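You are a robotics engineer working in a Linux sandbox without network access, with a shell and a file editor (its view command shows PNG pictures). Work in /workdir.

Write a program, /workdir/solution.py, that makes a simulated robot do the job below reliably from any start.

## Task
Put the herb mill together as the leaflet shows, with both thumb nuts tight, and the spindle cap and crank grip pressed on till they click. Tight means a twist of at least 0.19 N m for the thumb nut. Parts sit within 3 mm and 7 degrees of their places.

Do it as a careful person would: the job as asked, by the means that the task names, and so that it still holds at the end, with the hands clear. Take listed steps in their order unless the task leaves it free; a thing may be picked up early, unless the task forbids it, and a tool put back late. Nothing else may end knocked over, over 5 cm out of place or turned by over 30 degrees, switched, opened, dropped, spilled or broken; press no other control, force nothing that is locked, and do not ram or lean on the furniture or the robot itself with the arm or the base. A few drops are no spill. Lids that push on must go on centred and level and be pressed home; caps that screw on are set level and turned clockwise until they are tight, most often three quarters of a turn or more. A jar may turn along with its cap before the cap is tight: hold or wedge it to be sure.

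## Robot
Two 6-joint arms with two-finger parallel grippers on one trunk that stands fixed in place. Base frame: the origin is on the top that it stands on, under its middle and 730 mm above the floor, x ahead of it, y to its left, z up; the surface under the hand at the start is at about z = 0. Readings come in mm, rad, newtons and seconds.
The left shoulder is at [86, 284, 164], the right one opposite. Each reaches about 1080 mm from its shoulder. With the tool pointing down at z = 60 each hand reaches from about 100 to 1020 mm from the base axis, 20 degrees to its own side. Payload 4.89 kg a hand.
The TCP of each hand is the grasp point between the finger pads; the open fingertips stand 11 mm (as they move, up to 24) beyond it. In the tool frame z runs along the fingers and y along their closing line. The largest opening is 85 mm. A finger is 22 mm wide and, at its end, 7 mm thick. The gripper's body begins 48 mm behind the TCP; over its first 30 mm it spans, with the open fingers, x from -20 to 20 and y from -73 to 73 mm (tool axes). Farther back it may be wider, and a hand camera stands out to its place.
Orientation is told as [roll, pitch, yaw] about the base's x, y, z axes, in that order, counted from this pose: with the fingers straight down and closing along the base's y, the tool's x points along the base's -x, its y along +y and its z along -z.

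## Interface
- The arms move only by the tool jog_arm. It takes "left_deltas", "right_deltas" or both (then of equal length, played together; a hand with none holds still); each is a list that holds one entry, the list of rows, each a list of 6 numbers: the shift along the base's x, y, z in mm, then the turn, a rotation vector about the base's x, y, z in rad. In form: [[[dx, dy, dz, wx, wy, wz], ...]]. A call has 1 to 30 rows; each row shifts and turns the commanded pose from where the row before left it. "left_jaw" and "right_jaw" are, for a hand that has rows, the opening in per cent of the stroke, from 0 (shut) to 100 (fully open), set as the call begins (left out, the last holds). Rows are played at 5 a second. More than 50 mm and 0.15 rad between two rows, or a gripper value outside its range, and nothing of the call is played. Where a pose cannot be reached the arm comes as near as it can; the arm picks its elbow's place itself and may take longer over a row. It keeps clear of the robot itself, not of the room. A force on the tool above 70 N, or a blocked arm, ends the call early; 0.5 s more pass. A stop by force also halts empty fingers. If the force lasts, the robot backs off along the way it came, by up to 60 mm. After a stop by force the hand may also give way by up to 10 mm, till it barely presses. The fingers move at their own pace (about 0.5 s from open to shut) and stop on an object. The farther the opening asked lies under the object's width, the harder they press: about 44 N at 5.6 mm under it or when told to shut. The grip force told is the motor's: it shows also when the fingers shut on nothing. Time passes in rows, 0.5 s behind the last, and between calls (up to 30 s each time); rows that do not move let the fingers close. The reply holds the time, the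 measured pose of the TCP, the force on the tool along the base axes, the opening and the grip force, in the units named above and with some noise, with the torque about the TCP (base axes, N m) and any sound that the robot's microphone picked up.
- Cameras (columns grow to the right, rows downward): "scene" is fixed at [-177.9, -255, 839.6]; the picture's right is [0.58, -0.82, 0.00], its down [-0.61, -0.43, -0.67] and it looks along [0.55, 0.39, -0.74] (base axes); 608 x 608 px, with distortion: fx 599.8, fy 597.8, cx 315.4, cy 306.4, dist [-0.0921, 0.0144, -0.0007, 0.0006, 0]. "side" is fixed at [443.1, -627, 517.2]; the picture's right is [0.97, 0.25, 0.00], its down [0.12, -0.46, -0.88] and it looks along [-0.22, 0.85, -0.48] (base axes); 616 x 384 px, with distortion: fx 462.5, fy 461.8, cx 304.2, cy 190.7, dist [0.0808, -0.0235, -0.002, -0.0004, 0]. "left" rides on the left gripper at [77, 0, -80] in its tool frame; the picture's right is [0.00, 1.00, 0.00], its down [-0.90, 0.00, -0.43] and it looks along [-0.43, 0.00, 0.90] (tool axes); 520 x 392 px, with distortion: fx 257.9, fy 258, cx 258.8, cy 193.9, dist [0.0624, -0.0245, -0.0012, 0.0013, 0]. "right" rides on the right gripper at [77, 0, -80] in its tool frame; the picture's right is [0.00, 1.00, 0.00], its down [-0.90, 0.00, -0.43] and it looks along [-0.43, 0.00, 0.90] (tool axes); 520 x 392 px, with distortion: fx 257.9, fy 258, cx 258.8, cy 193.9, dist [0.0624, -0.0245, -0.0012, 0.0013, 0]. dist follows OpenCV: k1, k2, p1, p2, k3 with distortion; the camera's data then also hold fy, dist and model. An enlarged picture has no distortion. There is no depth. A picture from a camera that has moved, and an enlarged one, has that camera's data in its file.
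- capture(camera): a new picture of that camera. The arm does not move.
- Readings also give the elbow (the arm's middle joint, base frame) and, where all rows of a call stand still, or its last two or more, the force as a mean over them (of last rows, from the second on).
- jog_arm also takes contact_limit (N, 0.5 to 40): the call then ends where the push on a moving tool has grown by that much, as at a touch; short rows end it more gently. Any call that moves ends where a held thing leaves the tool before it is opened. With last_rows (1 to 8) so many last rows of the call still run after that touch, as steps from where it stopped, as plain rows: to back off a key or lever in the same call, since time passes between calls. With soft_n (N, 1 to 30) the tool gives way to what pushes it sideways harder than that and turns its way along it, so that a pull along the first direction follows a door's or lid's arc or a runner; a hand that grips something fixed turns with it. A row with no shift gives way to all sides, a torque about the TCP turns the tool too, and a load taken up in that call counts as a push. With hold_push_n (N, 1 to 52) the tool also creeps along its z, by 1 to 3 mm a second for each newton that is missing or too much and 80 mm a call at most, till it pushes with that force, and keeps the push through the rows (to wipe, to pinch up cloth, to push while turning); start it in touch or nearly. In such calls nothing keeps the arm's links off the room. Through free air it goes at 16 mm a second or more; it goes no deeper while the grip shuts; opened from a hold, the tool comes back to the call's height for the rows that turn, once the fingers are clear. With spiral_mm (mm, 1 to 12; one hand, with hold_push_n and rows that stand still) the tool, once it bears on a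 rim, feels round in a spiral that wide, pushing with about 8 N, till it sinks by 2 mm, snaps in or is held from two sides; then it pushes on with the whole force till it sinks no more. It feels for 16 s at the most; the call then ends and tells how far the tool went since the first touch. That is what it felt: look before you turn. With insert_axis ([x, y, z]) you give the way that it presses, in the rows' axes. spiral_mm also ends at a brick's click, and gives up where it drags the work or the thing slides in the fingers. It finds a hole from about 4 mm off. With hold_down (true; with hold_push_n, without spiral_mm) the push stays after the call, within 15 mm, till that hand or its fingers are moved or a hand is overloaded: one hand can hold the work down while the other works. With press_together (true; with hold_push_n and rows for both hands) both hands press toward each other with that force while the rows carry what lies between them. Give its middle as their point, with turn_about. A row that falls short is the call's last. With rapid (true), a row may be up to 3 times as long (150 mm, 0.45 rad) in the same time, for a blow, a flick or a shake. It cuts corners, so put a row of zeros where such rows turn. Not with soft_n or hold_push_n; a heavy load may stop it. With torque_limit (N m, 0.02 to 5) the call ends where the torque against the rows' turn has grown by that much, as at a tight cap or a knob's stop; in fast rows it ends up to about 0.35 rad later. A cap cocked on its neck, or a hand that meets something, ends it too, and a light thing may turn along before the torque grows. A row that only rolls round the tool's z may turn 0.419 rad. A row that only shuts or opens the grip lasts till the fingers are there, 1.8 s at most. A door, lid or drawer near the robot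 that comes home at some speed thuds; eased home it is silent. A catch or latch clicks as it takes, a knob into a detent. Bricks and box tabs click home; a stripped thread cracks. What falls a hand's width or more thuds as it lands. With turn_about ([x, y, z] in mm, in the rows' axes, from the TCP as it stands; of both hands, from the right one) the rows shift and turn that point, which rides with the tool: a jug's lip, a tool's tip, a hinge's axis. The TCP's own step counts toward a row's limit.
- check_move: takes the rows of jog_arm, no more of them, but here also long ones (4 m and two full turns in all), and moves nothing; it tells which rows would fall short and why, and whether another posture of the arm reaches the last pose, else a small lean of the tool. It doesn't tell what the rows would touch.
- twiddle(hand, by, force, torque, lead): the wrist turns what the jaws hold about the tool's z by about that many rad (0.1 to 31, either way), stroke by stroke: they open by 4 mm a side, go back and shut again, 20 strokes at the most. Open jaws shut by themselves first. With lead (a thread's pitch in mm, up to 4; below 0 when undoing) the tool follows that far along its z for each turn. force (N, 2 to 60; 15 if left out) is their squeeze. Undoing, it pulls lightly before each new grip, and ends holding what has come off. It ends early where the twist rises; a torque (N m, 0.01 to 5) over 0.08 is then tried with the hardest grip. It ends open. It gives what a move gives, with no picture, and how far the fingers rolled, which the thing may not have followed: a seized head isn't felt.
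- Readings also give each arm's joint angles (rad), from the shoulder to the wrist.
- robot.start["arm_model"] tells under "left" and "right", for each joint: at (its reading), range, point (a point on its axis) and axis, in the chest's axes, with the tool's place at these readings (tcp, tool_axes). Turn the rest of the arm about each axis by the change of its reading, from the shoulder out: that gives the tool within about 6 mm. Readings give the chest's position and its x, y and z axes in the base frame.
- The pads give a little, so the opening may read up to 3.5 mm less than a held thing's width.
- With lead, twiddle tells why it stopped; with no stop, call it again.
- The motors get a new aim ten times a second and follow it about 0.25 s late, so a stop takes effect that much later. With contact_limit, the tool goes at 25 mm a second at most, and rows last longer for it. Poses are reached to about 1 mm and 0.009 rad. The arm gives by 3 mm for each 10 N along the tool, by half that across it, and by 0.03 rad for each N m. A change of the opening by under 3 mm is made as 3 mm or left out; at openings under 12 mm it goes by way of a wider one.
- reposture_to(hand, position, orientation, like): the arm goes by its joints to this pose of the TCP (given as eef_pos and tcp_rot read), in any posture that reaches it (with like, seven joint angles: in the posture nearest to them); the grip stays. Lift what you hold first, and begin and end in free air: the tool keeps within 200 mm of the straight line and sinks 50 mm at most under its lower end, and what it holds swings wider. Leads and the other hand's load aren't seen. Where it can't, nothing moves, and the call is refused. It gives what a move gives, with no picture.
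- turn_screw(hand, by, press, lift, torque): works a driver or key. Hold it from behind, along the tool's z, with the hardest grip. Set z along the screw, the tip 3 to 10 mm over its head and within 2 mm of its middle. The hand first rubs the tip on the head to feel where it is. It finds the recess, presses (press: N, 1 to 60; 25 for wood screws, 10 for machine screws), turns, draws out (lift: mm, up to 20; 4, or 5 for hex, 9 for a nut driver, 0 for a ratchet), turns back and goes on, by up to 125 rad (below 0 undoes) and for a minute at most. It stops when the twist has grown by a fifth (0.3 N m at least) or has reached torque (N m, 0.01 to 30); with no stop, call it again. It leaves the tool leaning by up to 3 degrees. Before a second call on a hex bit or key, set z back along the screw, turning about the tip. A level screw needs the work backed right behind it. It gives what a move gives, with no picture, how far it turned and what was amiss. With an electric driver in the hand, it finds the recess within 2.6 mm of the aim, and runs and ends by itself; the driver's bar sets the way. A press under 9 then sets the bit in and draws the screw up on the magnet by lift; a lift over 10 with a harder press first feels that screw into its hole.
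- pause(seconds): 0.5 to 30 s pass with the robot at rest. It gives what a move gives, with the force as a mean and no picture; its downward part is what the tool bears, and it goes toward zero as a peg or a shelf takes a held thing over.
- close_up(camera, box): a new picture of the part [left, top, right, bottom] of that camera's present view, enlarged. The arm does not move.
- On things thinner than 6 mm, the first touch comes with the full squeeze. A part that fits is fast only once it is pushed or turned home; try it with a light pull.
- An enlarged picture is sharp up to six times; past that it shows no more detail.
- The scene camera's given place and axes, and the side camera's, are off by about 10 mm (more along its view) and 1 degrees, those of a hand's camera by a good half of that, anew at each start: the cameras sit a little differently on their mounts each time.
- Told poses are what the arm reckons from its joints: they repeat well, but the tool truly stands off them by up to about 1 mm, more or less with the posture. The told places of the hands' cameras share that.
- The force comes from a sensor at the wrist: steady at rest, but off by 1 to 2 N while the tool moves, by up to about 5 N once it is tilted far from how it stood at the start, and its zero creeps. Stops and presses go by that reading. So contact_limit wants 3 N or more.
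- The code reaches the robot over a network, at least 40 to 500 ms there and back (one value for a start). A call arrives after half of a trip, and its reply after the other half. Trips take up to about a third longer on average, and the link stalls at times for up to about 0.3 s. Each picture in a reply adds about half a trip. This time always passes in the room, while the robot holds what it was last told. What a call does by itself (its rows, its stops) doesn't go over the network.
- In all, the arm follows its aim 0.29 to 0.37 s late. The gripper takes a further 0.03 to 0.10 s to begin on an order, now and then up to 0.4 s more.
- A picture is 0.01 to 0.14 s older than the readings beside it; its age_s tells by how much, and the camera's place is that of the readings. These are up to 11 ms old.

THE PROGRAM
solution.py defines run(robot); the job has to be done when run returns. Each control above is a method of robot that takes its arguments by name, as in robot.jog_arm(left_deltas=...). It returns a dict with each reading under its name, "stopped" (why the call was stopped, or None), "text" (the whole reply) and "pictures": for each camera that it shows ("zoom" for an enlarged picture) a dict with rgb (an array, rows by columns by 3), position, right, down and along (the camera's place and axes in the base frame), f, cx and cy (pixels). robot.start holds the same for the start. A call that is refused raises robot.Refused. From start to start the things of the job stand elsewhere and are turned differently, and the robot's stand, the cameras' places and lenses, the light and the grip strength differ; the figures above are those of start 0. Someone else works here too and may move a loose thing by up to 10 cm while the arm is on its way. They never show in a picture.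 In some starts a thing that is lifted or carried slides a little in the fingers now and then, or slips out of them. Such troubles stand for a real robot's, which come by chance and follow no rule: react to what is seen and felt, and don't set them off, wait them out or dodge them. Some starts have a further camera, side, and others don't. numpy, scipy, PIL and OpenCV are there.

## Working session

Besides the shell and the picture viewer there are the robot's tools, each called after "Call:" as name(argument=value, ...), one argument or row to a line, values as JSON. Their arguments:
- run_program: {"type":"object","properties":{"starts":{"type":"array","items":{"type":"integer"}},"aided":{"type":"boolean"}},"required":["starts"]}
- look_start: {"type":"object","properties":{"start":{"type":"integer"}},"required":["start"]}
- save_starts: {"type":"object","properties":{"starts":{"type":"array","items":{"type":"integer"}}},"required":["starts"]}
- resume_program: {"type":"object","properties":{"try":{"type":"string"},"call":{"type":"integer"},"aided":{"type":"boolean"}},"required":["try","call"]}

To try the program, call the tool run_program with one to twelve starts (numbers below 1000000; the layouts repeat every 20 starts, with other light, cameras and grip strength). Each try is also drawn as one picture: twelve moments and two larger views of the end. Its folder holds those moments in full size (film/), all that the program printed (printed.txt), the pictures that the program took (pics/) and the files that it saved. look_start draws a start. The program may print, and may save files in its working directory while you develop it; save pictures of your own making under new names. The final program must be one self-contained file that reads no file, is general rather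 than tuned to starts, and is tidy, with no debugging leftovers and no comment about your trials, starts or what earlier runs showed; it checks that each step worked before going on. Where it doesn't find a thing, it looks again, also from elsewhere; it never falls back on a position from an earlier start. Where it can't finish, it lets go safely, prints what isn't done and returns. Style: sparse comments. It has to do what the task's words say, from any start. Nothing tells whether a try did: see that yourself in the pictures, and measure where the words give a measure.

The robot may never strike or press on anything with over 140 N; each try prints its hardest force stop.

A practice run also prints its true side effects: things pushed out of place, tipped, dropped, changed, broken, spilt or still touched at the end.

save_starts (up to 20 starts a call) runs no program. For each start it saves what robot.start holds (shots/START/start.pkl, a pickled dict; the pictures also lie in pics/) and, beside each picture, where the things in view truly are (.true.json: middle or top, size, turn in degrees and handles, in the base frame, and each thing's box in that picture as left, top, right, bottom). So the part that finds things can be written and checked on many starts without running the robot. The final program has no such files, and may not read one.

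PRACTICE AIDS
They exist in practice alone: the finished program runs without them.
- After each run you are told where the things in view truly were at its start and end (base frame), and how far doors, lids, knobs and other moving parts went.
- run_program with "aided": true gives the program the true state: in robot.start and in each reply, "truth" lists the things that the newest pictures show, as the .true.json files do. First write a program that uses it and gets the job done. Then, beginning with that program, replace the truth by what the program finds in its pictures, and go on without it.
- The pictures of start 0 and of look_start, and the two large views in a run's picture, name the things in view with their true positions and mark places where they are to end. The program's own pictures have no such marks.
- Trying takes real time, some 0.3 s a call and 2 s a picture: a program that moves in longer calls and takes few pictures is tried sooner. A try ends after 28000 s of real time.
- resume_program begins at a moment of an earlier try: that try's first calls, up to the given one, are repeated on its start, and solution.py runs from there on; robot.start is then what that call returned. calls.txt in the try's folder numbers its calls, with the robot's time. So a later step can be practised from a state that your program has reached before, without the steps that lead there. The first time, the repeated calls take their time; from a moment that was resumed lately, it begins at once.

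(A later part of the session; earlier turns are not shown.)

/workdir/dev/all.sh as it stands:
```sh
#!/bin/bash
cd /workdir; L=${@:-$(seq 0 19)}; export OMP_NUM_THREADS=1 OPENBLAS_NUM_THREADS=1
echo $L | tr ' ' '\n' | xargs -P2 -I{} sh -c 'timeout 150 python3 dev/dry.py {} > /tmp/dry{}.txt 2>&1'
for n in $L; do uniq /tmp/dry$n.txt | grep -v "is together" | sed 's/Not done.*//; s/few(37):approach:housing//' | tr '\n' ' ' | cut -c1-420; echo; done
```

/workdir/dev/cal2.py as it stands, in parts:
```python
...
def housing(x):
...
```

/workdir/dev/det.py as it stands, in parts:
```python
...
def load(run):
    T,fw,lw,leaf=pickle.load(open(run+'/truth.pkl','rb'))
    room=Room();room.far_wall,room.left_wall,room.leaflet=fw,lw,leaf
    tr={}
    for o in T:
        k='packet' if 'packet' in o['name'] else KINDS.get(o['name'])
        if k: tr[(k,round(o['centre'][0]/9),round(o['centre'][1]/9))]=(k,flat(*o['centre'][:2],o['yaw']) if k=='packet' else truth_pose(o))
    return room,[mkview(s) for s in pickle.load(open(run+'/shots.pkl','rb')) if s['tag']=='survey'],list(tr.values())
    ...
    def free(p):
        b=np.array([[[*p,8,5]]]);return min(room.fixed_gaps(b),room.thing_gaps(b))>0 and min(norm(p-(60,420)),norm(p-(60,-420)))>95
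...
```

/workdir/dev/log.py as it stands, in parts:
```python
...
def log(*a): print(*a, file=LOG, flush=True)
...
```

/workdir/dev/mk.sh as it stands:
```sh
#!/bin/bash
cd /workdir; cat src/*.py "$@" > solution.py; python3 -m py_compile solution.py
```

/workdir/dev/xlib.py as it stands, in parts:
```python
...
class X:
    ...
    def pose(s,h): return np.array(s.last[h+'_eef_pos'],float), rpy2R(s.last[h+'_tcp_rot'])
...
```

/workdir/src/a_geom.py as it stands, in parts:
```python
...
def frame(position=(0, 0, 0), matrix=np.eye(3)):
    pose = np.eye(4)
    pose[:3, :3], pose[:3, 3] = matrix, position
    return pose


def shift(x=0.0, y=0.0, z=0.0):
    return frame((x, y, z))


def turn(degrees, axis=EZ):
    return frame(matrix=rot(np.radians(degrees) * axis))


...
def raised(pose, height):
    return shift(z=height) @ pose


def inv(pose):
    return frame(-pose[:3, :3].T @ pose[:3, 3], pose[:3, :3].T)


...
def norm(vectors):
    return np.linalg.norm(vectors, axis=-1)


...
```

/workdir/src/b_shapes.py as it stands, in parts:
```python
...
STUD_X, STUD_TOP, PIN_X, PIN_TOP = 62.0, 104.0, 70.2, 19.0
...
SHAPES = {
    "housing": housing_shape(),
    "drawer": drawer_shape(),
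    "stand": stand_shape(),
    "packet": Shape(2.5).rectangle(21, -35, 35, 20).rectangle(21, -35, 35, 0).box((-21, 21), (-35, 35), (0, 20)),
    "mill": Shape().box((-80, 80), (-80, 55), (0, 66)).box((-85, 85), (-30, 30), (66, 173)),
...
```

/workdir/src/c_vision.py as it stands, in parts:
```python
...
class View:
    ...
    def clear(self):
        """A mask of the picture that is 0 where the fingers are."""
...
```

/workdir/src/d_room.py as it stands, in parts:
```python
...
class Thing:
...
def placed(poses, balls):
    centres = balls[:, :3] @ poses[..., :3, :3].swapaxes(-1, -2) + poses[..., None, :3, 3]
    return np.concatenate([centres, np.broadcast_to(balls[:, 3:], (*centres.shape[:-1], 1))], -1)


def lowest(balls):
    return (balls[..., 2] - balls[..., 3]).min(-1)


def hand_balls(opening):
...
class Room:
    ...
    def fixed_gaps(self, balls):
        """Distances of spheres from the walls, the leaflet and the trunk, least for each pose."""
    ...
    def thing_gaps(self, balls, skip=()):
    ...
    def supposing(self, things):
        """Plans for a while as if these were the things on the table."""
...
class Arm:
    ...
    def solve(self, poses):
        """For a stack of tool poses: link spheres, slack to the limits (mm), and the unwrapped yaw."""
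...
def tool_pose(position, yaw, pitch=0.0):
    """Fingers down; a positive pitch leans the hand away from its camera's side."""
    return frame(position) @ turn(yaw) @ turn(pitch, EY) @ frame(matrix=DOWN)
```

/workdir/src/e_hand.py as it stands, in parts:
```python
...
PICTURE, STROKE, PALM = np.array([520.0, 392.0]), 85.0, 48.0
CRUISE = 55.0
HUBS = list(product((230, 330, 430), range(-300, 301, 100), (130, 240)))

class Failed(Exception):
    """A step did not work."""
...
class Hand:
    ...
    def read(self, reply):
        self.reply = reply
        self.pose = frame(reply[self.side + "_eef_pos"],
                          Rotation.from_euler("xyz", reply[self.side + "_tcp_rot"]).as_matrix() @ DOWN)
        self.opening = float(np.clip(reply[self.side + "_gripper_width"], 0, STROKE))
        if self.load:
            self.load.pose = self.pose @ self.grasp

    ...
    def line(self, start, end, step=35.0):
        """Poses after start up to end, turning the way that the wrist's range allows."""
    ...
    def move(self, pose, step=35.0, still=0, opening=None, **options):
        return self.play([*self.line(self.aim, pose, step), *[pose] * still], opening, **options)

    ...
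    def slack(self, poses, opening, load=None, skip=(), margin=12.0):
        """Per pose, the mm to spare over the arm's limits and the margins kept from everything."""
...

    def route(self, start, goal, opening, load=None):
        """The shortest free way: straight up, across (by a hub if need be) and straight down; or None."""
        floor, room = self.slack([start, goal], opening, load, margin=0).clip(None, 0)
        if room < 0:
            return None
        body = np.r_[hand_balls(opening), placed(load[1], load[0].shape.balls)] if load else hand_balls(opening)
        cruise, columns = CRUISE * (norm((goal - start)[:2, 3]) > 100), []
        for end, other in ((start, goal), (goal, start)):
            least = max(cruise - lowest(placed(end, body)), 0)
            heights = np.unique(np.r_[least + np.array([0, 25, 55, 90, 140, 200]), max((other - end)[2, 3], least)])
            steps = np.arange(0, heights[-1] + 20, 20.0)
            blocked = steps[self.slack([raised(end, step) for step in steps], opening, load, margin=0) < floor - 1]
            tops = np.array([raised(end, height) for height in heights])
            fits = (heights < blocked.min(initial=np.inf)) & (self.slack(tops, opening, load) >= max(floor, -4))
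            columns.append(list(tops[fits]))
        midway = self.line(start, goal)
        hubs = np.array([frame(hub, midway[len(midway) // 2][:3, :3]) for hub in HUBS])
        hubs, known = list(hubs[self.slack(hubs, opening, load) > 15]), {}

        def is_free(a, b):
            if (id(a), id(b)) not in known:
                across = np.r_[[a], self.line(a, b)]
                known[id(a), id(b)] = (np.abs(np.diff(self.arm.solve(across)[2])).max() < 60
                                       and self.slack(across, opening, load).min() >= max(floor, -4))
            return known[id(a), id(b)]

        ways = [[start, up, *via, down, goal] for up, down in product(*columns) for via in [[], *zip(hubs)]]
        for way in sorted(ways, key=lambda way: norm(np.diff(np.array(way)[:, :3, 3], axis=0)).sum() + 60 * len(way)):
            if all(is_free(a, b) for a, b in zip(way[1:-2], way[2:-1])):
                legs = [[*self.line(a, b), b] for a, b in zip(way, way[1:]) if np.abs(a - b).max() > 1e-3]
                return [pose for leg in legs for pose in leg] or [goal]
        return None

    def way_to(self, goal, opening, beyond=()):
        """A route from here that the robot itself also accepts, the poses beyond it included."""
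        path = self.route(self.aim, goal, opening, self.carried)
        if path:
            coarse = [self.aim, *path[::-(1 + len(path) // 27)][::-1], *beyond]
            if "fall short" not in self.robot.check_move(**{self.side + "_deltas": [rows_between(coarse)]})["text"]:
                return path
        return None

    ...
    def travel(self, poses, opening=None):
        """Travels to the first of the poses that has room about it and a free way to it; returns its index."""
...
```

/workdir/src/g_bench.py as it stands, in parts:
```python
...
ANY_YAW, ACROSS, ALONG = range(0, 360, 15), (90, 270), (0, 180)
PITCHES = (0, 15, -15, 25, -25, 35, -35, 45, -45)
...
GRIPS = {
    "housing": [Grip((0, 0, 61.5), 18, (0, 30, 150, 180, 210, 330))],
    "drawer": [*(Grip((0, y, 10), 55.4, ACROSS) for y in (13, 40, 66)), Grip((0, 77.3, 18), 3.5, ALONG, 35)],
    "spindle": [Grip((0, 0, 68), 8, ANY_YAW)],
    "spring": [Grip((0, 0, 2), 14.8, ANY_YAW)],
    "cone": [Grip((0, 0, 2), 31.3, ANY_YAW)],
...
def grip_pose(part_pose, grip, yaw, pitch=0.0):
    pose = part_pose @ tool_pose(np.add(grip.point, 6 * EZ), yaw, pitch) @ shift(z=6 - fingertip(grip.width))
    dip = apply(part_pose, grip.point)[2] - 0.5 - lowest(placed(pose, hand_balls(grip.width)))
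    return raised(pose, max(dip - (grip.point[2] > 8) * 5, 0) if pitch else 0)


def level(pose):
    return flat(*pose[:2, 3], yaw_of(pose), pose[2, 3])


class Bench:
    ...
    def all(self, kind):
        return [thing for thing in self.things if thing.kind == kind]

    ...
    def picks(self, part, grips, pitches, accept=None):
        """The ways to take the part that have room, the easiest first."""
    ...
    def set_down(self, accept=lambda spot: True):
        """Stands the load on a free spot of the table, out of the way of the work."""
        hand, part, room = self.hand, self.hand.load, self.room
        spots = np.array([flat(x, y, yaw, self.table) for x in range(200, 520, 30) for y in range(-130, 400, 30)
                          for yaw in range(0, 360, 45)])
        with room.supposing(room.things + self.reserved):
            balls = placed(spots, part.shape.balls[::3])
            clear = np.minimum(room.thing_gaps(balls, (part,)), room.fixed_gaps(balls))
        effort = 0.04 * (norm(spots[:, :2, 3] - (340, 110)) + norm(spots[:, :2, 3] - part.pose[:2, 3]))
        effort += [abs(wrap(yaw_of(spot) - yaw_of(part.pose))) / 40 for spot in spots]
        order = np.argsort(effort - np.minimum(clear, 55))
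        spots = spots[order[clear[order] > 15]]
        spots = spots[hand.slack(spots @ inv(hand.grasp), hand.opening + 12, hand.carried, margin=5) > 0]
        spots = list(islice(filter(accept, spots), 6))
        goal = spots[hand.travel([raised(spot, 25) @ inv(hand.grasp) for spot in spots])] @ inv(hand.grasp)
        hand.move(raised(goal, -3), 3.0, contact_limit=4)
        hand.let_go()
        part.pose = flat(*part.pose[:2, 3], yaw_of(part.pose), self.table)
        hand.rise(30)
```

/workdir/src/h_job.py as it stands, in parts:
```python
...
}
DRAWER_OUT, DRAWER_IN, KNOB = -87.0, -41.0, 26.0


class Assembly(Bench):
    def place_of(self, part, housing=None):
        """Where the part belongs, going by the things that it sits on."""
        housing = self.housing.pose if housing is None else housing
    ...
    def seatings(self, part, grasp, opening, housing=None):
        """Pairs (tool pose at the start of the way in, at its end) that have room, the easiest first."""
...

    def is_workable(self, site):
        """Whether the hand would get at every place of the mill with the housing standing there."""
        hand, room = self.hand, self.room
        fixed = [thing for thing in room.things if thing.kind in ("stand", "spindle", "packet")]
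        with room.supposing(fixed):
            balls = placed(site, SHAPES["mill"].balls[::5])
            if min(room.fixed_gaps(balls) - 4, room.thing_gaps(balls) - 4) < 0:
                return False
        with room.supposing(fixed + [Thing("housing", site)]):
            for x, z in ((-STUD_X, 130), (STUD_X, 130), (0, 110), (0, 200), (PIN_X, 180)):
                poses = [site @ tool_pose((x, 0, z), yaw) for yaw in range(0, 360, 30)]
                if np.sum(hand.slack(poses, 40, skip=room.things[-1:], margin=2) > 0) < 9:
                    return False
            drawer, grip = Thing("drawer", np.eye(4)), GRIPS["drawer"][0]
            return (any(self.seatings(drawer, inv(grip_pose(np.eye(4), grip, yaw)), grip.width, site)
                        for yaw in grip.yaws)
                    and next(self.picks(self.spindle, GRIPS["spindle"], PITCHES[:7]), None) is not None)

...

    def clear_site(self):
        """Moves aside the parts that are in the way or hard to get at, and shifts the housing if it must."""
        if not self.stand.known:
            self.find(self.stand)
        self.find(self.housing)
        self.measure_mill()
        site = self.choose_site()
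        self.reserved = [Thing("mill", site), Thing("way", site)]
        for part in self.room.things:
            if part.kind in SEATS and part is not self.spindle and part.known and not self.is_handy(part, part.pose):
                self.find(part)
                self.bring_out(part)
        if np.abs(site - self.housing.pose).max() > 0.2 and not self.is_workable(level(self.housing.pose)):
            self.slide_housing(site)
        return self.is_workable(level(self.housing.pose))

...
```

```bash
cd /workdir && python3 - <<'E'
p='src/e_hand.py'; s=open(p).read()
old=s[s.index("    def route(self"):s.index("    def way_to")]
new='''    def route(self, start, goal, opening, load=None):
        """The easiest free way: straight up, across (by a hub if need be) and straight down; or None."""
        floor, room = self.slack([start, goal], opening, load, margin=0).clip(None, 0)
        if room < 0:
            return None
        columns = []
        for end, other in ((start, goal), (goal, start)):
            heights = np.unique([*RISES, max((other - end)[2, 3], 0)])
            column = np.array([raised(end, height) for height in heights])
            reached = np.minimum.accumulate(self.slack(column, opening, load, margin=0)) >= floor - 1
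            columns.append(list(column[reached & (self.slack(column, opening, load) >= floor - 1)]))
        midway = self.line(start, goal)
        hubs = np.array([frame(hub, midway[len(midway) // 2][:3, :3]) for hub in HUBS])
        hubs, checked = list(hubs[self.slack(hubs, opening, load) > 15]), {}
        body = np.r_[hand_balls(opening), placed(load[1], load[0].shape.balls)] if load else hand_balls(opening)
        cruise = CRUISE * (norm((goal - start)[:2, 3]) > 100)
        too_low = {id(pose): max(cruise - lowest(placed(pose, body)), 0) for pose in sum(columns, hubs)}

        def effort(way):
            length = norm(np.diff([pose[:3, 3] for pose in way], axis=0)).sum()
            return length + sum(60 + 12 * too_low[id(pose)] for pose in way[1:-1])

        def is_free(a, b, leaving):
            if (id(a), id(b)) not in checked:
                across = np.r_[[a], self.line(a, b)]
                least = np.minimum(floor - 1 + 2 * np.arange(len(across)), 0) * leaving
                checked[id(a), id(b)] = (np.abs(np.diff(self.arm.solve(across)[2])).max() < 60
                                         and np.all(self.slack(across, opening, load) >= least))
            return checked[id(a), id(b)]

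        ways = [[start, up, *via, down, goal] for up, down in product(*columns) for via in [(), *zip(hubs)]]
        for way in sorted(ways, key=effort)[:600]:
            if all(is_free(a, b, a is way[1]) for a, b in zip(way[1:-2], way[2:-1])):
                legs = [[*self.line(a, b), b] for a, b in zip(way, way[1:]) if np.abs(a - b).max() > 1e-3]
                return [pose for leg in legs for pose in leg] or [goal]
        return None

'''
s=s.replace(old,new)
s=s.replace("CRUISE = 55.0\n","CRUISE, RISES = 55.0, (0, 14, 30, 55, 80, 110, 145, 190)\n")
open(p,'w').write(s)

p='src/g_bench.py'; s=open(p).read()
old=s[s.index("        spots = spots[order[clear[order] > 15]]"):s.index("        hand.move(raised(goal, -3)")]
new='''        spots = spots[order[clear[order] > 15]]
        for height in (0, 70):
            poses = raised(spots, height) @ inv(hand.grasp)
            spots = spots[hand.slack(poses, hand.opening + 12, hand.carried, margin=5) > 5]
        spots = list(islice(filter(accept, spots), 10))
        goal = spots[hand.travel([raised(spot, 25) @ inv(hand.grasp) for spot in spots])] @ inv(hand.grasp)
'''
s=s.replace(old,new)
open(p,'w').write(s)

p='src/h_job.py'; s=open(p).read()
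old=s[s.index("    def is_workable"):s.index("    def clear_site")]
new='''    def is_workable(self, site, spare=0.0):
        """Whether the hand would get at every place of the mill, with room to spare, if the housing stood there."""
        hand, room = self.hand, self.room
        fixed = [thing for thing in room.things if thing.kind in ("stand", "spindle", "packet")]
        with room.supposing(fixed):
            balls = placed(site, SHAPES["mill"].balls[::5])
            if min(room.fixed_gaps(balls), room.thing_gaps(balls)) < 3 + spare:
                return False
            for x, y, z, yaws, needed in WORK:
                poses = [site @ tool_pose((x, y, z), yaw) for yaw in yaws]
                if np.sum(hand.slack(poses, 50, margin=2) > spare) < needed:
                    return False
        with room.supposing(fixed + [Thing("housing", site)]):
            drawer, grip = Thing("drawer", np.eye(4)), GRIPS["drawer"][0]
            return (any(self.seatings(drawer, inv(grip_pose(np.eye(4), grip, yaw)), grip.width, site)
                        for yaw in grip.yaws)
                    and next(self.picks(self.spindle, GRIPS["spindle"], PITCHES[:7]), None) is not None)

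    def choose_site(self):
        """Where the housing stands, if that will do, or else the nearest good pose for it."""
        here = level(self.housing.pose)
        if self.is_workable(here):
            return here
        moves = sorted(product(range(-180, 181, 12), range(-180, 181, 12), (0, -12, 12, -24, 24)),
                       key=lambda move: np.hypot(*move[:2]) + abs(move[2]))
        for x, y, yaw in moves:
            if self.is_workable(shift(x, y) @ here @ turn(yaw), 6.0):
                return shift(x, y) @ here @ turn(yaw)
        raise Failed("there is no room to work round the housing")

'''
s=s.replace(old,new)
s=s.replace("if np.abs(site - self.housing.pose).max() > 0.2 and not self.is_workable(level(self.housing.pose)):","if not self.is_workable(level(self.housing.pose)):")
s=s.replace('''DRAWER_OUT, DRAWER_IN, KNOB = -87.0, -41.0, 26.0
''','''DRAWER_OUT, DRAWER_IN, KNOB = -87.0, -41.0, 26.0
# Places of the TCP in the housing's frame, yaws to try there, and how many of them must be free.
WORK = [(0, 0, 220, ANY_YAW[::2], 8), (0, 0, 110, ANY_YAW[::2], 8), (-STUD_X, 0, 150, ANY_YAW[::2], 6),
        (STUD_X, 0, 150, ANY_YAW[::2], 6), (PIN_X, 0, 210, ANY_YAW[::2], 6), (0, -120, 100, ACROSS, 1),
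        (0, -130, 44, ACROSS, 1)]
''')
open(p,'w').write(s)
E
time dev/all.sh
```

```text
--- 0    clock 463 calls 229 cpu 14 site[ 4. 36.  0.] out:ring>230,200 out:nut>350,-40 pitch:cone:25 out:cone>290,260  

--- 1    clock 446 calls 220 cpu 12 pitch:ring:35 out:ring>260,200 pitch:drawer:15 out:drawer>290,380 pitch:cone:15 out:cone>470,350 

--- 2    clock 486 calls 232 cpu 13 site[ 27. -27.   0.] out:crank>200,-130 pitch:cap:25 out:cap>230,230 pitch:spring:25 out:spring>440,350  

--- 3 Trying again: the left hand has no free way Stopped while making room: the left hand has no free way.     clock 155 calls 82 cpu 64 site[ 56. 115.  24.] pitch:drawer:25 out:drawer>200,-130 pitch:nut:25 out:nut>290,320 site[ 56. 115.  24.] out:crank>290,-70 site[ 56. 115.  24.] site[ 56. 115.  24.] site[ 56. 115.  24.] site[ 56. 115.  24.] site[ 56. 115.  24.] site[ 56. 115.  24.] 

--- 4    clock 560 calls 261 cpu 18 site[ 0. 24.  0.] out:crank>200,80 pitch:drawer:35 out:drawer>200,-10 pitch:cone:25 out:cone>200,140 out:cap>320,110 pitch:spring:15 out:spring>290,20 pitch:grip:15 out:grip>500,-70  

--- 5    clock 414 calls 208 cpu 12 pitch:drawer:35 out:drawer>260,230 pitch:nut:25 out:nut>320,380 

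--- 6    clock 415 calls 208 cpu 12 pitch:ring:15 out:ring>260,-70 out:cone>320,20  

--- 7    clock 458 calls 228 cpu 14 pitch:ring:25 out:ring>320,260 pitch:drawer:15 out:drawer>260,200 pitch:cone:45 out:cone>470,20 pitch:spring:15 out:spring>320,350 

--- 8    clock 438 calls 219 cpu 14 pitch:ring:15 out:ring>440,290 out:nut>440,200 out:cone>230,20  

--- 9    clock 433 calls 218 cpu 14 pitch:ring:25 out:ring>470,350 pitch:drawer:25 out:drawer>230,-40 pitch:spring:15 out:spring>440,230 

--- 10    clock 434 calls 219 cpu 15 pitch:drawer:25 out:drawer>470,350 pitch:nut:15 out:nut>290,260 pitch:cone:15 out:cone>230,230 

--- 11    clock 502 calls 248 cpu 20 pitch:ring:15 out:ring>380,350 out:crank>200,50 pitch:drawer:15 out:drawer>260,260 out:cap>320,-70 pitch:spring:25 out:spring>200,110 pitch:grip:25 out:grip>200,-130  

--- 12    clock 436 calls 219 cpu 16 pitch:ring:25 out:ring>320,260 pitch:drawer:35 out:drawer>320,380 pitch:spring:25 out:spring>500,350 

--- 13 Trying again: the left hand has no free way Stopped while fitting the drawer: the left hand has no free way.     clock 153 calls 73 cpu 12 site[-67. 132.   0.] pitch:ring:35 out:ring>320,170 pitch:drawer:25 out:drawer>260,260 pitch:cone:35 out:cone>410,200 pitch:housing:25 

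--- 14    clock 452 calls 220 cpu 14 out:hopper>380,-100 pitch:drawer:25 out:drawer>320,230 pitch:cone:25 out:cone>200,50  

--- 15    clock 418 calls 209 cpu 13 pitch:ring:15 out:ring>260,200 out:spring>350,170 

--- 16    clock 426 calls 201 cpu 12 out:crank>290,-70  

--- 17    clock 456 calls 228 cpu 18 pitch:drawer:15 out:drawer>350,380 pitch:nut:15 out:nut>290,20 pitch:cone:35 out:cone>380,20 pitch:spring:15 out:spring>290,320 

--- 18    clock 534 calls 252 cpu 24 out:ring>350,200 pitch:drawer:15 out:drawer>290,-70 out:nut>200,-100 out:cone>470,110 pitch:spring:15 out:spring>470,-40  pitch:spindle:15 

--- 19    clock 421 calls 208 cpu 13 out:ring>410,290 out:cone>350,80  

real	3m0.166s
user	5m49.923s
sys	0m3.859s
```

```bash
cd /workdir; python3 dev/why.py 3 13 2>&1 | cut -c1-400; dev/mk.sh dev/log.py
```

```text
--- 3
TRAVEL go_and_see<see<find<clear_site<run 486 from [297.28 318.05  54.66] -15 things2 things7 things15 things41
  to [128.37 263.09  82.09] self-62 wall-99 self-72 wall-135 lim-114 wall-161 lim-113 self-59 wall-184 lim-112 | self-62 self-58 self-49 wall-35
--- 13
TRAVEL approach<slide_in<fit<run<<module> 1 from [260.   273.    69.91] -90 lim34 wall49 wall47 wall46
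  to [201.91  87.58  61.91] things6 | things-6 things-6 things-6 wall-2
```

Call:
run_program(
  starts=[2],
  aided=true,
)

```text
start 2: the program ran to its end; ended at 631 s after 648 calls; force stops 0; side effects: none; picture: runs/017_start2/film.png
truly, at the start (base frame, mm): mill housing middle [274.0, 108.0, 52.0], turned 27.0 degrees; catch drawer middle [311.0, 356.0, 19.0], turned -116.0 degrees; spindle middle [428.0, 149.0, 59.0], turned -101.0 degrees; burr spring middle [479.0, 423.0, 6.0], turned -150.0 degrees; cone burr middle [294.0, -55.0, 10.0], turned 125.0 degrees; ring burr middle [386.0, 257.0, 15.0], turned 75.0 degrees; hopper middle [443.0, -77.0, 21.0], turned 92.0 degrees; crank middle [154.0, -112.0, 10.0], turned 85.0 degrees; thumb nut middle [312.0, 245.0, 11.0], turned 164.0 degrees; thumb nut middle [378.0, -96.0, 11.0], turned -107.0 degrees; spindle cap middle [103.0, -31.0, 8.0], turned -46.0 degrees; crank grip middle [458.0, 38.0, 16.0], turned -54.0 degrees; leaflet middle [628.0, 100.0, 133.0], turned -90.0 degrees; spindle stand middle [428.0, 149.0, 15.0], turned -101.0 degrees; cornflower tea packet middle [460.0, -272.0, 10.0], turned -90.0 degrees; marigold tea packet middle [360.0, -272.0, 10.0], turned -90.0 degrees
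truly, at the end (base frame, mm): mill housing middle [309.0, 98.0, 52.0], turned 35.0 degrees; catch drawer middle [313.0, 93.0, 29.0], turned 35.0 degrees; spindle middle [304.0, 107.0, 103.0], turned -145.0 degrees; burr spring middle [302.0, 108.0, 72.0], turned 156.0 degrees; cone burr middle [303.0, 107.0, 88.0], turned 127.0 degrees; ring burr middle [386.0, 257.0, 15.0], turned 75.0 degrees; hopper middle [443.0, -77.0, 21.0], turned 92.0 degrees; crank middle [200.0, -97.0, 10.0], turned 90.0 degrees; thumb nut middle [312.0, 245.0, 11.0], turned 164.0 degrees; thumb nut middle [378.0, -96.0, 11.0], turned -107.0 degrees; spindle cap middle [290.0, -131.0, 8.0], turned -46.0 degrees; crank grip middle [458.0, 38.0, 16.0], turned -54.0 degrees; leaflet middle [680.0, -540.0, 148.0], turned -90.0 degrees; spindle stand middle [428.0, 149.0, 15.0], turned -101.0 degrees; cream mailer left lid wing middle [497.0, -437.0, 2.0], turned to 0.0 degrees (shut 90.0, open 0.0); cream mailer left back ear middle [411.0, -425.0, 2.0], turned to 0.0 degrees (shut 90.0, open 0.0)
truly, parts that move: cream mailer left lid wing turns from 90 (shut) to 0 (open) degrees: 0 at the start, 0 to 0 on the way, 0 at the end; cream mailer left back ear turns from 90 (shut) to 0 (open) degrees: 0 at the start, 0 to 0 on the way, 0 at the end; cream mailer left inner wall turns from 90 (shut) to 0 (open) degrees: 0 at the start, 0 to 0 on the way, 0 at the end; cream mailer left wall top turns from 90 (shut) to 0 (open) degrees: 0 at the start, 0 to 0 on the way, 0 at the end; cream mailer lid turns from 90 (shut) to 0 (open) degrees: -0 at the start, -0 to -0 on the way, -0 at the end; cream mailer left front ear turns from 90 (shut) to 0 (open) degrees: -0 at the start, -0 to -0 on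 the way, -0 at the end
Trying again: there is no way to grip the drawer
Trying again: the drawer is no longer where it was
Trying again: the spring has shifted in the fingers
Trying again: it did not check out
Trying again: the cone is nowhere to be seen
Trying again: the cone is nowhere to be seen
Trying again: the cone is nowhere to be seen
Trying again: the cone is nowhere to be seen
Trying again: the cone is nowhere to be seen
Stopped while fitting the cone: the cone is nowhere to be seen. Not done: fitting the cone, fitting the ring, fitting the hopper, fitting the nut, fitting the nut, fitting the crank, fitting the cap, fitting the grip
```

```bash
cd /workdir; cat > dev/lg.sh <<'E'
#!/bin/bash
# dev/lg.sh RUN from-pattern nlines : compact log
f=$(ls -d /workdir/runs/$1*|head -1)/log.txt
awk -v p="$2" 'f||$0~p{f=1;print}' $f | grep -v "go_and_see<\|overview<survey" | sed 's/ F\[[-0-2. ]*\]//; s/left_jaw/jaw/; s/contact_limit/cl/; s/  */ /g; s/\[ /[/g; s/\. / /g; s/\.\]/]/g' | cut -c1-${4:-190} | head -${3:-80}
E
chmod +x dev/lg.sh; dev/lg.sh 017 "== choose_site" 175
```

```text
== choose_site 
 -> [26.6 -27.1 0 0 0 -0 ]
#54 t79 follow<travel<go_and_see l [218.2 -150.5 110.1] [0 0 -30] w85.2 g0 jaw=100 
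 fit25 see<find crank q0.82 d[0.3 0.1 -0.3 0 0 0 ] at [150.8 -145.7 0.2] yaw 85.3
== bring_out crank
#58 t84 follow<take<lift l [154 -111.1 53.9] [0 0 -95] w30.0 g0 jaw=34.8 
 fit26 take<lift crank q0.79 d[0.6 0.2 0 0 0 -0.3] at [150.6 -145.1 0.2] yaw 85.0
#60 t86 take<lift<bring_out l [154 -111.5 25.1] [0 0 -95] w30.0 g0 cl=7 
#61 t87 settle<take<lift l [153.9 -111.4 25.2] [0 0 -95] w30.0 g0 
#62 t89 set_opening<take<lift l [153.9 -111.4 25.2] [0 0 -95] w14.1 g26 jaw=0 
#63 t90 rise<lift<bring_out l [154 -111.2 65.5] [0 0 -95] w14.1 g26 
 TRUTH crank [154.0, -112.0, 50.0] yaw 85.0 tilt 0 z [40.0, 59.0]
 fit27 check_hold<lift crank q0.75 d[0.3 0.3 -0.3 0 -0 -0.3] at [150.7 -145 40.1] yaw 84.9
 fit28 check_hold<lift crank q0.76 d[0.9 0.2 9.7 -0 -1 -0.2] at [150.9 -144.4 40.1] yaw 85.0
== set_down 
#66 t93 follow<travel<set_down l [200 -95.6 49.1] [-0 0 -90] w14.1 g26 
 TRUTH crank [200.0, -96.0, 33.0] yaw 90.0 tilt 0 z [24.0, 43.0]
#67 t96 set_down<bring_out<clear_site l [199.9 -96.1 25.5] [-0 0 -90] w14.1 g26 cl=4 stopped in row 10 (left hand): TOUCH
 TRUTH crank [200.0, -97.0, 10.0] yaw 90.0 tilt 0 z [0.0, 19.0]
#68 t97 set_opening<let_go<set_down l [199.9 -96.1 25.5] [-0 0 -90] w26.1 g0 jaw=30.7 
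#69 t98 rise<set_down<bring_out l [199.6 -95.5 55.5] [-0 0 -90] w26.1 g0 
#71 t100 follow<travel<go_and_see l [102.7 -107.4 71.4] [0 0 -90] w85.2 g0 jaw=100 
 fit29 see<find cap q0.78 d[-0.1 0.5 -0.3 0 0 0 ] at [102.2 -30.3 0.2] yaw 0.0
== bring_out cap
#75 t107 follow<take<lift l [109 -28.5 51.5] [0 -25 -165] w36.0 g0 jaw=42.4 
 fit30 take<lift cap q0.88 d[0.2 0.1 0 0 0 0 ] at [102.5 -30.2 0.2] yaw 0.0
#77 t109 take<lift<bring_out l [108.9 -28.6 27.3] [0 -25 -165] w36.0 g0 cl=7 
#78 t110 settle<take<lift l [108.9 -28.6 27.5] [0 -25 -165] w36.0 g0 
#79 t111 settle<take<lift l [108.9 -28.7 27.4] [-0 -25 -165] w36.0 g0 
#80 t112 settle<take<lift l [108.9 -28.7 27.4] [-0 -25 -165] w36.0 g0 
#81 t113 set_opening<take<lift l [108.9 -28.7 27.4] [-0 -25 -165] w19.5 g26 jaw=0 
#82 t115 rise<lift<bring_out l [109.3 -28.7 67.3] [-0 -25 -165] w19.5 g26 
 TRUTH cap [103.0, -31.0, 47.0] yaw -46.0 tilt 0 z [40.0, 55.0]
 fit31 check_hold<lift cap q0.78 d[0.1 -0.1 -0.2 0 0 0 ] at [102.5 -30.3 39.6] yaw -0.1
 fit32 check_hold<lift cap q0.79 d[0 -0.1 9.8 -0 0.1 -0 ] at [102.4 -30.3 39.6] yaw -0.1
== set_down 
#85 t119 follow<travel<set_down l [296 -128.8 51.4] [-0 -25 -165] w19.5 g26 
 TRUTH cap [290.0, -131.0, 32.0] yaw -46.0 tilt 0 z [24.0, 39.0]
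#86 t122 set_down<bring_out<clear_site l [296.4 -128.8 27 ] [-0 -25 -165] w19.5 g26 cl=4 stopped in row 10 (left hand): TOUCH
 TRUTH cap [290.0, -131.0, 8.0] yaw -46.0 tilt 0 z [0.0, 15.0]
#87 t123 set_opening<let_go<set_down l [296.3 -128.8 26.9] [-0 -25 -165] w31.5 g0 jaw=37.1 
#88 t125 rise<set_down<bring_out l [296.2 -128.9 57.4] [-0 -25 -165] w31.5 g0 
#90 t131 follow<travel<go_and_see l [457.3 347.3 65.4] [0 0 -105] w85.2 g0 jaw=100 
 fit33 see<find spring q0.62 d[0.5 -0.2 -0.1 0 0 0 ] at [478.2 422.7 0.3] yaw 0.0
== bring_out spring
#94 t134 follow<take<lift l [475.6 414 48.5] [-0 25 -105] w31.2 g0 jaw=36.2 
 fit34 take<lift spring q0.64 d[-0.3 -0 0 0 0 0 ] at [477.9 422.7 0.3] yaw 0.0
#96 t136 take<lift<bring_out l [475.9 414.2 26.6] [-0 25 -105] w31.2 g0 cl=7 
#97 t137 settle<take<lift l [475.8 414.2 26.4] [-0 25 -105] w31.2 g0 
#98 t138 settle<take<lift l [475.8 414.2 26.4] [-0 25 -105] w31.2 g0 
#99 t139 settle<take<lift l [475.5 415.1 26.3] [-0 25 -105] w31.2 g0 
#100 t140 set_opening<take<lift l [475.5 415 26.3] [-0 25 -105] w15.3 g26 jaw=0 
#101 t142 rise<lift<bring_out l [476.1 415.2 66.7] [-0 25 -105] w15.3 g26 
 TRUTH spring [478.0, 424.0, 46.0] yaw -149.0 tilt 0 z [40.0, 52.0]
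 fit35 check_hold<lift spring q0.68 d[0.1 -0.1 -0.2 0 0 0 ] at [477.9 423.2 40.2] yaw -0.0
 fit36 check_hold<lift spring q0.76 d[-0 -0.3 8 -0.5 0.1 -0 ] at [477.8 422.9 38.5] yaw -0.0
== set_down 
#104 t145 follow<travel<set_down l [437.8 341.3 50.9] [-0 25 -105] w15.3 g26 
 TRUTH spring [440.0, 350.0, 31.0] yaw -149.0 tilt 0 z [25.0, 37.0]
#105 t148 set_down<bring_out<clear_site l [437.7 341.5 26.2] [-0 25 -105] w15.3 g26 cl=4 stopped in row 10 (left hand): TOUCH
 TRUTH spring [440.0, 350.0, 6.0] yaw -149.0 tilt 0 z [0.0, 12.0]
#106 t149 set_opening<let_go<set_down l [437.7 341.5 26.1] [-0 25 -105] w27.3 g0 jaw=32.1 
#107 t150 rise<set_down<bring_out l [437.8 341.6 56.1] [-0 25 -105] w27.3 g0 
== slide_housing 
#109 t154 follow<travel<go_and_see l [261 63.7 210.5] [0 20 -105] w85.2 g0 jaw=100 
 fit37 see<find housing q0.79 d[-0 0 0.1 0 0 0 ] at [267.7 119.2 -0.8] yaw 27.1
#113 t158 follow<take<slide_housing l [265.5 114.8 96.4] [0 15 -123] w26.4 g0 jaw=30.6 
 fit38 take<slide_housing housing q0.86 d[-0.5 0 0 0 0 0 ] at [267.2 119 -0.8] yaw 27.1
#115 t159 take<slide_housing<clear_site l [265.4 115.2 84.2] [0 15 -123] w26.4 g0 cl=7 
#116 t161 set_opening<take<slide_housing l [265.3 115.2 84.4] [0 15 -123] w17.1 g26 jaw=0 
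#117 t164 slide_housing<clear_site<run l [300.7 103.8 84.2] [-0 15 -123] w16.5 g26 F[-7 1 2] cl=25 
 TRUTH housing [310.0, 97.0, 52.0] yaw 34.0 tilt 0 z [0.0, 104.0]
#118 t167 set_opening<let_go<slide_housing l [300.7 103.8 84.1] [-0 15 -123] w24.3 g0 jaw=28.8 
#119 t168 rise<slide_housing<clear_site l [301.7 103.1 134 ] [-0 15 -123] w24.3 g0 
#121 t170 follow<travel<go_and_see l [283.7 57.8 211.1] [0 20 -123] w84.9 g0 jaw=100 
 fit39 see<find housing q0.85 d[-1.1 -0.2 -0.1 0 0 7.5] at [301.8 107.1 -1.1] yaw 34.5
== slide_in drawer
#125 t178 follow<travel<go_and_see l [284.3 304.2 150.6] [0 4 96] w84.9 g0 jaw=100 
#126 t181 follow<travel<go_and_see l [283.8 369 135.2] [-0 0 155] w84.9 g0 jaw=100 
 fit40 see<find drawer q0.74 d[-0.2 0.1 -0.1 0 0 0.1] at [287.1 367.4 0.4] yaw -115.8
#129 CHECK way_to<take<lift left hand would fall short: row 4 (row 4: the arm would meet the robot's body; short by 4.0 mm and 0.0 rad; no clear posture reaches the last pose from here; it d
#130 CHECK way_to<take<lift left hand would fall short: row 4 (row 4: the arm would meet the robot's body; short by 4.0 mm and 0.0 rad; no clear posture reaches the last pose from here; it d
#131 CHECK way_to<take<lift left hand would fall short: row 25 (row 25: the arm would meet the robot's body; short by 5.0 mm and 0.0 rad; no clear posture reaches the last pose from here; it
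#132 CHECK way_to<take<lift left hand would fall short: row 25 (row 25: the arm would meet the robot's body; short by 5.0 mm and 0.0 rad; no clear posture reaches the last pose from here; it
!! slide_in: there is no way to grip the drawer
#133 t184 rise<back_off<fit l [283.8 369 135.2] [-0 0 155] w84.9 g0 
== slide_in drawer
#135 t186 follow<travel<go_and_see l [285.1 369.7 135.1] [-0 0 155] w84.9 g0 jaw=100 
 fit41 see<find drawer q0.75 d[-0.1 -0 -0 0 0 0 ] at [287.1 367.5 0.4] yaw -115.8
#138 CHECK way_to<take<lift left hand would fall short: row 4 (row 4: the arm would meet the robot's body; short by 4.0 mm and 0.0 rad; no clear posture reaches the last pose from here; it d
#139 CHECK way_to<take<lift left hand would fall short: row 4 (row 4: the arm would meet the robot's body; short by 4.0 mm and 0.0 rad; no clear posture reaches the last pose from here; it d
#141 t193 follow<take<lift l [298.5 362.8 70.9] [0 0 -26] w72.0 g0 jaw=84 
 TRUTH drawer [256.0, 319.0, 19.0] yaw -124.0 tilt 0 z [0.0, 38.0]
 fit42 take<lift drawer q0.08 d[2.1 1.5 0 0 0 1.7] at [287.5 364.9 0.4] yaw -114.1
!! slide_in: the drawer is no longer where it was
#143 t194 rise<back_off<fit l [298.5 362.8 70.9] [0 0 -26] w72.0 g0 
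== slide_in drawer
#145 t198 follow<travel<overview l [286.3 331.4 195.5] [0 25 -90] w85.2 g0 jaw=100 
#146 t199 overview<find<fetch l [286.3 331.4 195.4] [0 25 -90] w85.2 g0 
 candidates drawer 0.70@234,334 0.23@353,502 0.19@182,420 0.15@309,397
#152 t203 follow<travel<go_and_see l [275.7 273.9 111.5] [-0 20 -70] w84.9 g0 jaw=100 
 fit44 see<identify drawer q0.72 d[-0 -0.2 0.8 0 0 0 ] at [233.4 334.4 -0 ] yaw -124.3
#156 t206 follow<travel<go_and_see l [275.7 274 112.7] [-0 20 -70] w85.2 g0 jaw=100 
 fit45 see<find drawer q0.73 d[-0 -0 0.4 0 0 -0.1] at [233.5 334.4 0.4] yaw -124.4
== bring_out drawer
#160 t210 follow<take<lift l [247.2 324.9 69.8] [-0 15 -34] w72.0 g0 jaw=84 
 fit46 take<lift drawer q0.79 d[0.1 -0.4 0 0 0 0.1] at [233.1 334.6 0.4] yaw -124.3
#162 t212 take<lift<bring_out l [247.3 325.2 30.1] [-0 15 -34] w72.0 g0 cl=7 
#163 t214 set_opening<take<lift l [247.3 325.2 30.2] [-0 15 -34] w56.1 g26 jaw=0 
#164 t216 rise<lift<bring_out l [247 325 70.5] [-0 15 -34] w56.1 g26 
 TRUTH drawer [255.0, 319.0, 59.0] yaw -124.0 tilt 0 z [40.0, 78.0]
 fit47 check_hold<lift drawer q0.74 d[0.1 0.1 -0.5 -0 0 -0 ] at [233 334.3 39.9] yaw -124.4
 fit48 check_hold<lift drawer q0.76 d[0.1 0.2 9.1 -0.2 0 -0.1] at [233.1 334.3 39.4] yaw -124.5
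== set_down 
#167 t219 follow<travel<set_down l [306.9 350.3 54.5] [0 15 0] w56.1 g25 
 TRUTH drawer [317.0, 351.0, 43.0] yaw -90.0 tilt 0 z [24.0, 62.0]
#168 t222 set_down<bring_out<fetch l [306.8 350.2 30.1] [-0 15 0] w56.1 g25 cl=4 stopped in row 10 (left hand): TOUCH
 TRUTH drawer [317.0, 350.0, 19.0] yaw -90.0 tilt 0 z [0.0, 38.0]
#169 t223 set_opening<let_go<set_down l [306.7 350.2 30.1] [-0 15 0] w68.4 g0 jaw=80.1 
#170 t224 rise<set_down<bring_out l [306.4 350.3 59.6] [-0 15 0] w68.4 g0 
#172 t226 follow<travel<go_and_see l [362.8 349.2 112.8] [0 20 0] w85.2 g0 jaw=100 
 fit49 see<find drawer q0.88 d[-0.5 -0.6 0.8 0 0 -0.1] at [289.6 350.6 -0.1] yaw -90.0
#176 t229 follow<take<lift l [303.2 350.6 69.7] [0 0 0] w71.1 g0 jaw=84 
 fit50 take<lift drawer q0.73 d[0 0.2 0 0 0 0 ] at [289.8 350.5 -0.1] yaw -90.0
#178 t232 take<lift<fetch l [303.3 350.5 30 ] [0 0 0] w71.1 g0 cl=7 
#179 t233 settle<take<lift l [303.3 350.5 30 ] [0 0 0] w71.1 g0 
#180 t234 settle<take<lift l [303.3 350.5 30 ] [0 0 0] w71.1 g0 
#181 t235 settle<take<lift l [303.2 350.5 30 ] [0 0 0] w71.1 g0 
#182 t237 set_opening<take<lift l [303.2 350.4 30.1] [0 0 0] w56.1 g26 jaw=0 
#183 t239 rise<lift<fetch l [302.8 350.2 70.3] [0 0 0] w56.1 g25 
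 TRUTH drawer [316.0, 350.0, 59.0] yaw -90.0 tilt 0 z [40.0, 78.0]
 fit51 check_hold<lift drawer q0.70 d[0.1 0.8 -0.4 -0 0 -0.1] at [289.8 350.1 39.1] yaw -90.0
 fit52 check_hold<lift drawer q0.71 d[0.1 0.9 9.4 0 0 -0.1] at [289.9 350.2 39 ] yaw -90.0
#186 t245 follow<travel<approach l [369.8 10.3 61 ] [0 0 125] w56.1 g26 
 TRUTH drawer [363.0, 21.0, 50.0] yaw 35.0 tilt 0 z [31.0, 69.0]
 fit53 check_hold<approach drawer q0.72 d[-0.1 0 -0 -0 0 0.1] at [376.9 -0.4 30.3] yaw 34.8
 fit54 check_hold<approach drawer q0.72 d[-0.2 0 9.9 0 0 0 ] at [376.9 -0.4 30.2] yaw 34.7
#189 t247 settle<approach<slide_in l [370 9.4 41.5] [0 0 125] w56.1 g26 
 TRUTH drawer [363.0, 20.0, 31.0] yaw 35.0 tilt 0 z [11.0, 50.0]
#190 t248 settle<approach<slide_in l [370.1 9.4 41.3] [0 0 125] w56.1 g26 
#191 t249 settle<approach<slide_in l [370.1 9.4 41.3] [0 0 125] w56.1 g25 
#192 t252 slide_in<fit<run l [343.9 47.8 40.4] [0 0 125] w56.1 g25 cl=5 
 TRUTH drawer [337.0, 59.0, 30.0] yaw 35.0 tilt 0 z [11.0, 49.0]
#193 t254 slide_in<fit<run l [343.9 47.6 39.9] [0 0 125] w56.1 g26 cl=3 stopped in row 3 (left hand): TOUCH
#194 t255 set_opening<let_go<slide_in l [343.9 47.6 39.8] [0 0 125] w66.3 g0 jaw=77.8 
#195 t256 rise<slide_in<fit l [343.4 47.9 84.2] [0 0 125] w66.3 g0 
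#197 t258 follow<travel<slide_in l [375.6 0.9 72.9] [0 0 125] w0.0 g21 jaw=0 
#198 t260 slide_in<fit<run l [375.7 0.8 42.4] [0 0 125] w0.0 g21 cl=5 
#199 t264 slide_in<fit<run l [348.2 40 42.9] [0 0 125] w0.0 g21 cl=5 stopped in row 13 (left hand): TOUCH
 TRUTH drawer [313.0, 93.0, 29.0] yaw 35.0 tilt 0 z [10.0, 48.0]
#200 t265 slide_in<fit<run l [354.7 31.7 42 ] [0 0 125] w0.0 g21 
#201 t266 rise<slide_in<fit l [354.5 31.7 92.9] [0 0 125] w0.0 g21 
== is_seated drawer
#203 t268 follow<travel<go_and_see l [321.1 79.4 114.3] [0 -0 125] w85.2 g0 jaw=100 
#207 t272 follow<travel<go_and_see l [291.5 150.8 174.6] [0 20 105] w85.2 g0 jaw=100 
 fit55 measure_mill<is_seated housing q0.87 d[0.2 1.5 0.2 0 0 0.1] at [301.1 108.5 -0.8] yaw 34.6
 fit56 is_seated<fit drawer q0.79 d[0 0.5 0.2 0.5 0 0.1] at [326.4 72 9.1] yaw 34.7
 fit57 is_seated<fit drawer q0.71 d[0.1 24 0.1 -0.1 -0.2 0.1] at [326.7 71.7 9 ] yaw 34.7
 -> True
== slip_on spindle
#212 t276 follow<travel<go_and_see l [412.8 191.6 85.9] [-0 20 109] w85.2 g0 jaw=100 
 fit58 see<find stand q0.79 d[0 -0.2 -0.4 0 0 0.1] at [427.3 149.3 0.1] yaw 79.6
#216 t280 follow<take<lift l [427.5 149.2 148.9] [-0 0 109] w24.3 g0 jaw=28.2 
 fit59 take<lift spindle q0.84 d[-0.2 -0.2 0 0 0 -0.1] at [427.4 149.1 4.1] yaw 79.5
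#218 t283 take<lift<fetch l [427.6 149.2 96.6] [-0 0 109] w24.3 g0 cl=7 
#219 t284 set_opening<take<lift l [427.6 149.2 96.6] [-0 0 109] w8.1 g26 jaw=0 
#220 t286 rise<lift<fetch l [427.6 149.3 136.7] [-0 0 109] w8.1 g26 
 TRUTH spindle [428.0, 149.0, 99.0] yaw -100.0 tilt 0 z [44.0, 153.0]
 fit60 check_hold<lift spindle q0.73 d[0 0 -0.4 -0 0 -0 ] at [427.5 149.6 43.5] yaw 79.6
 fit61 check_hold<lift spindle q0.73 d[-0 -0 9.5 -0 0 -0 ] at [427.5 149.6 43.5] yaw 79.6
#223 t290 follow<travel<approach l [301.4 108.8 164.9] [-0 0 64] w8.1 g26 
 TRUTH spindle [302.0, 109.0, 127.0] yaw -146.0 tilt 0 z [72.0, 181.0]
 fit62 check_hold<approach spindle q0.60 d[0 0 -0.1 0 0 0 ] at [301.4 109 71.8] yaw 34.3
 fit63 check_hold<approach spindle q0.60 d[-0 -0 9.9 0 0 0 ] at [301.4 109 71.8] yaw 34.3
 fit64 approach<slip_on housing q0.90 d[0.2 0 0 0 0 -0 ] at [301.3 108.6 -0.8] yaw 34.6
```

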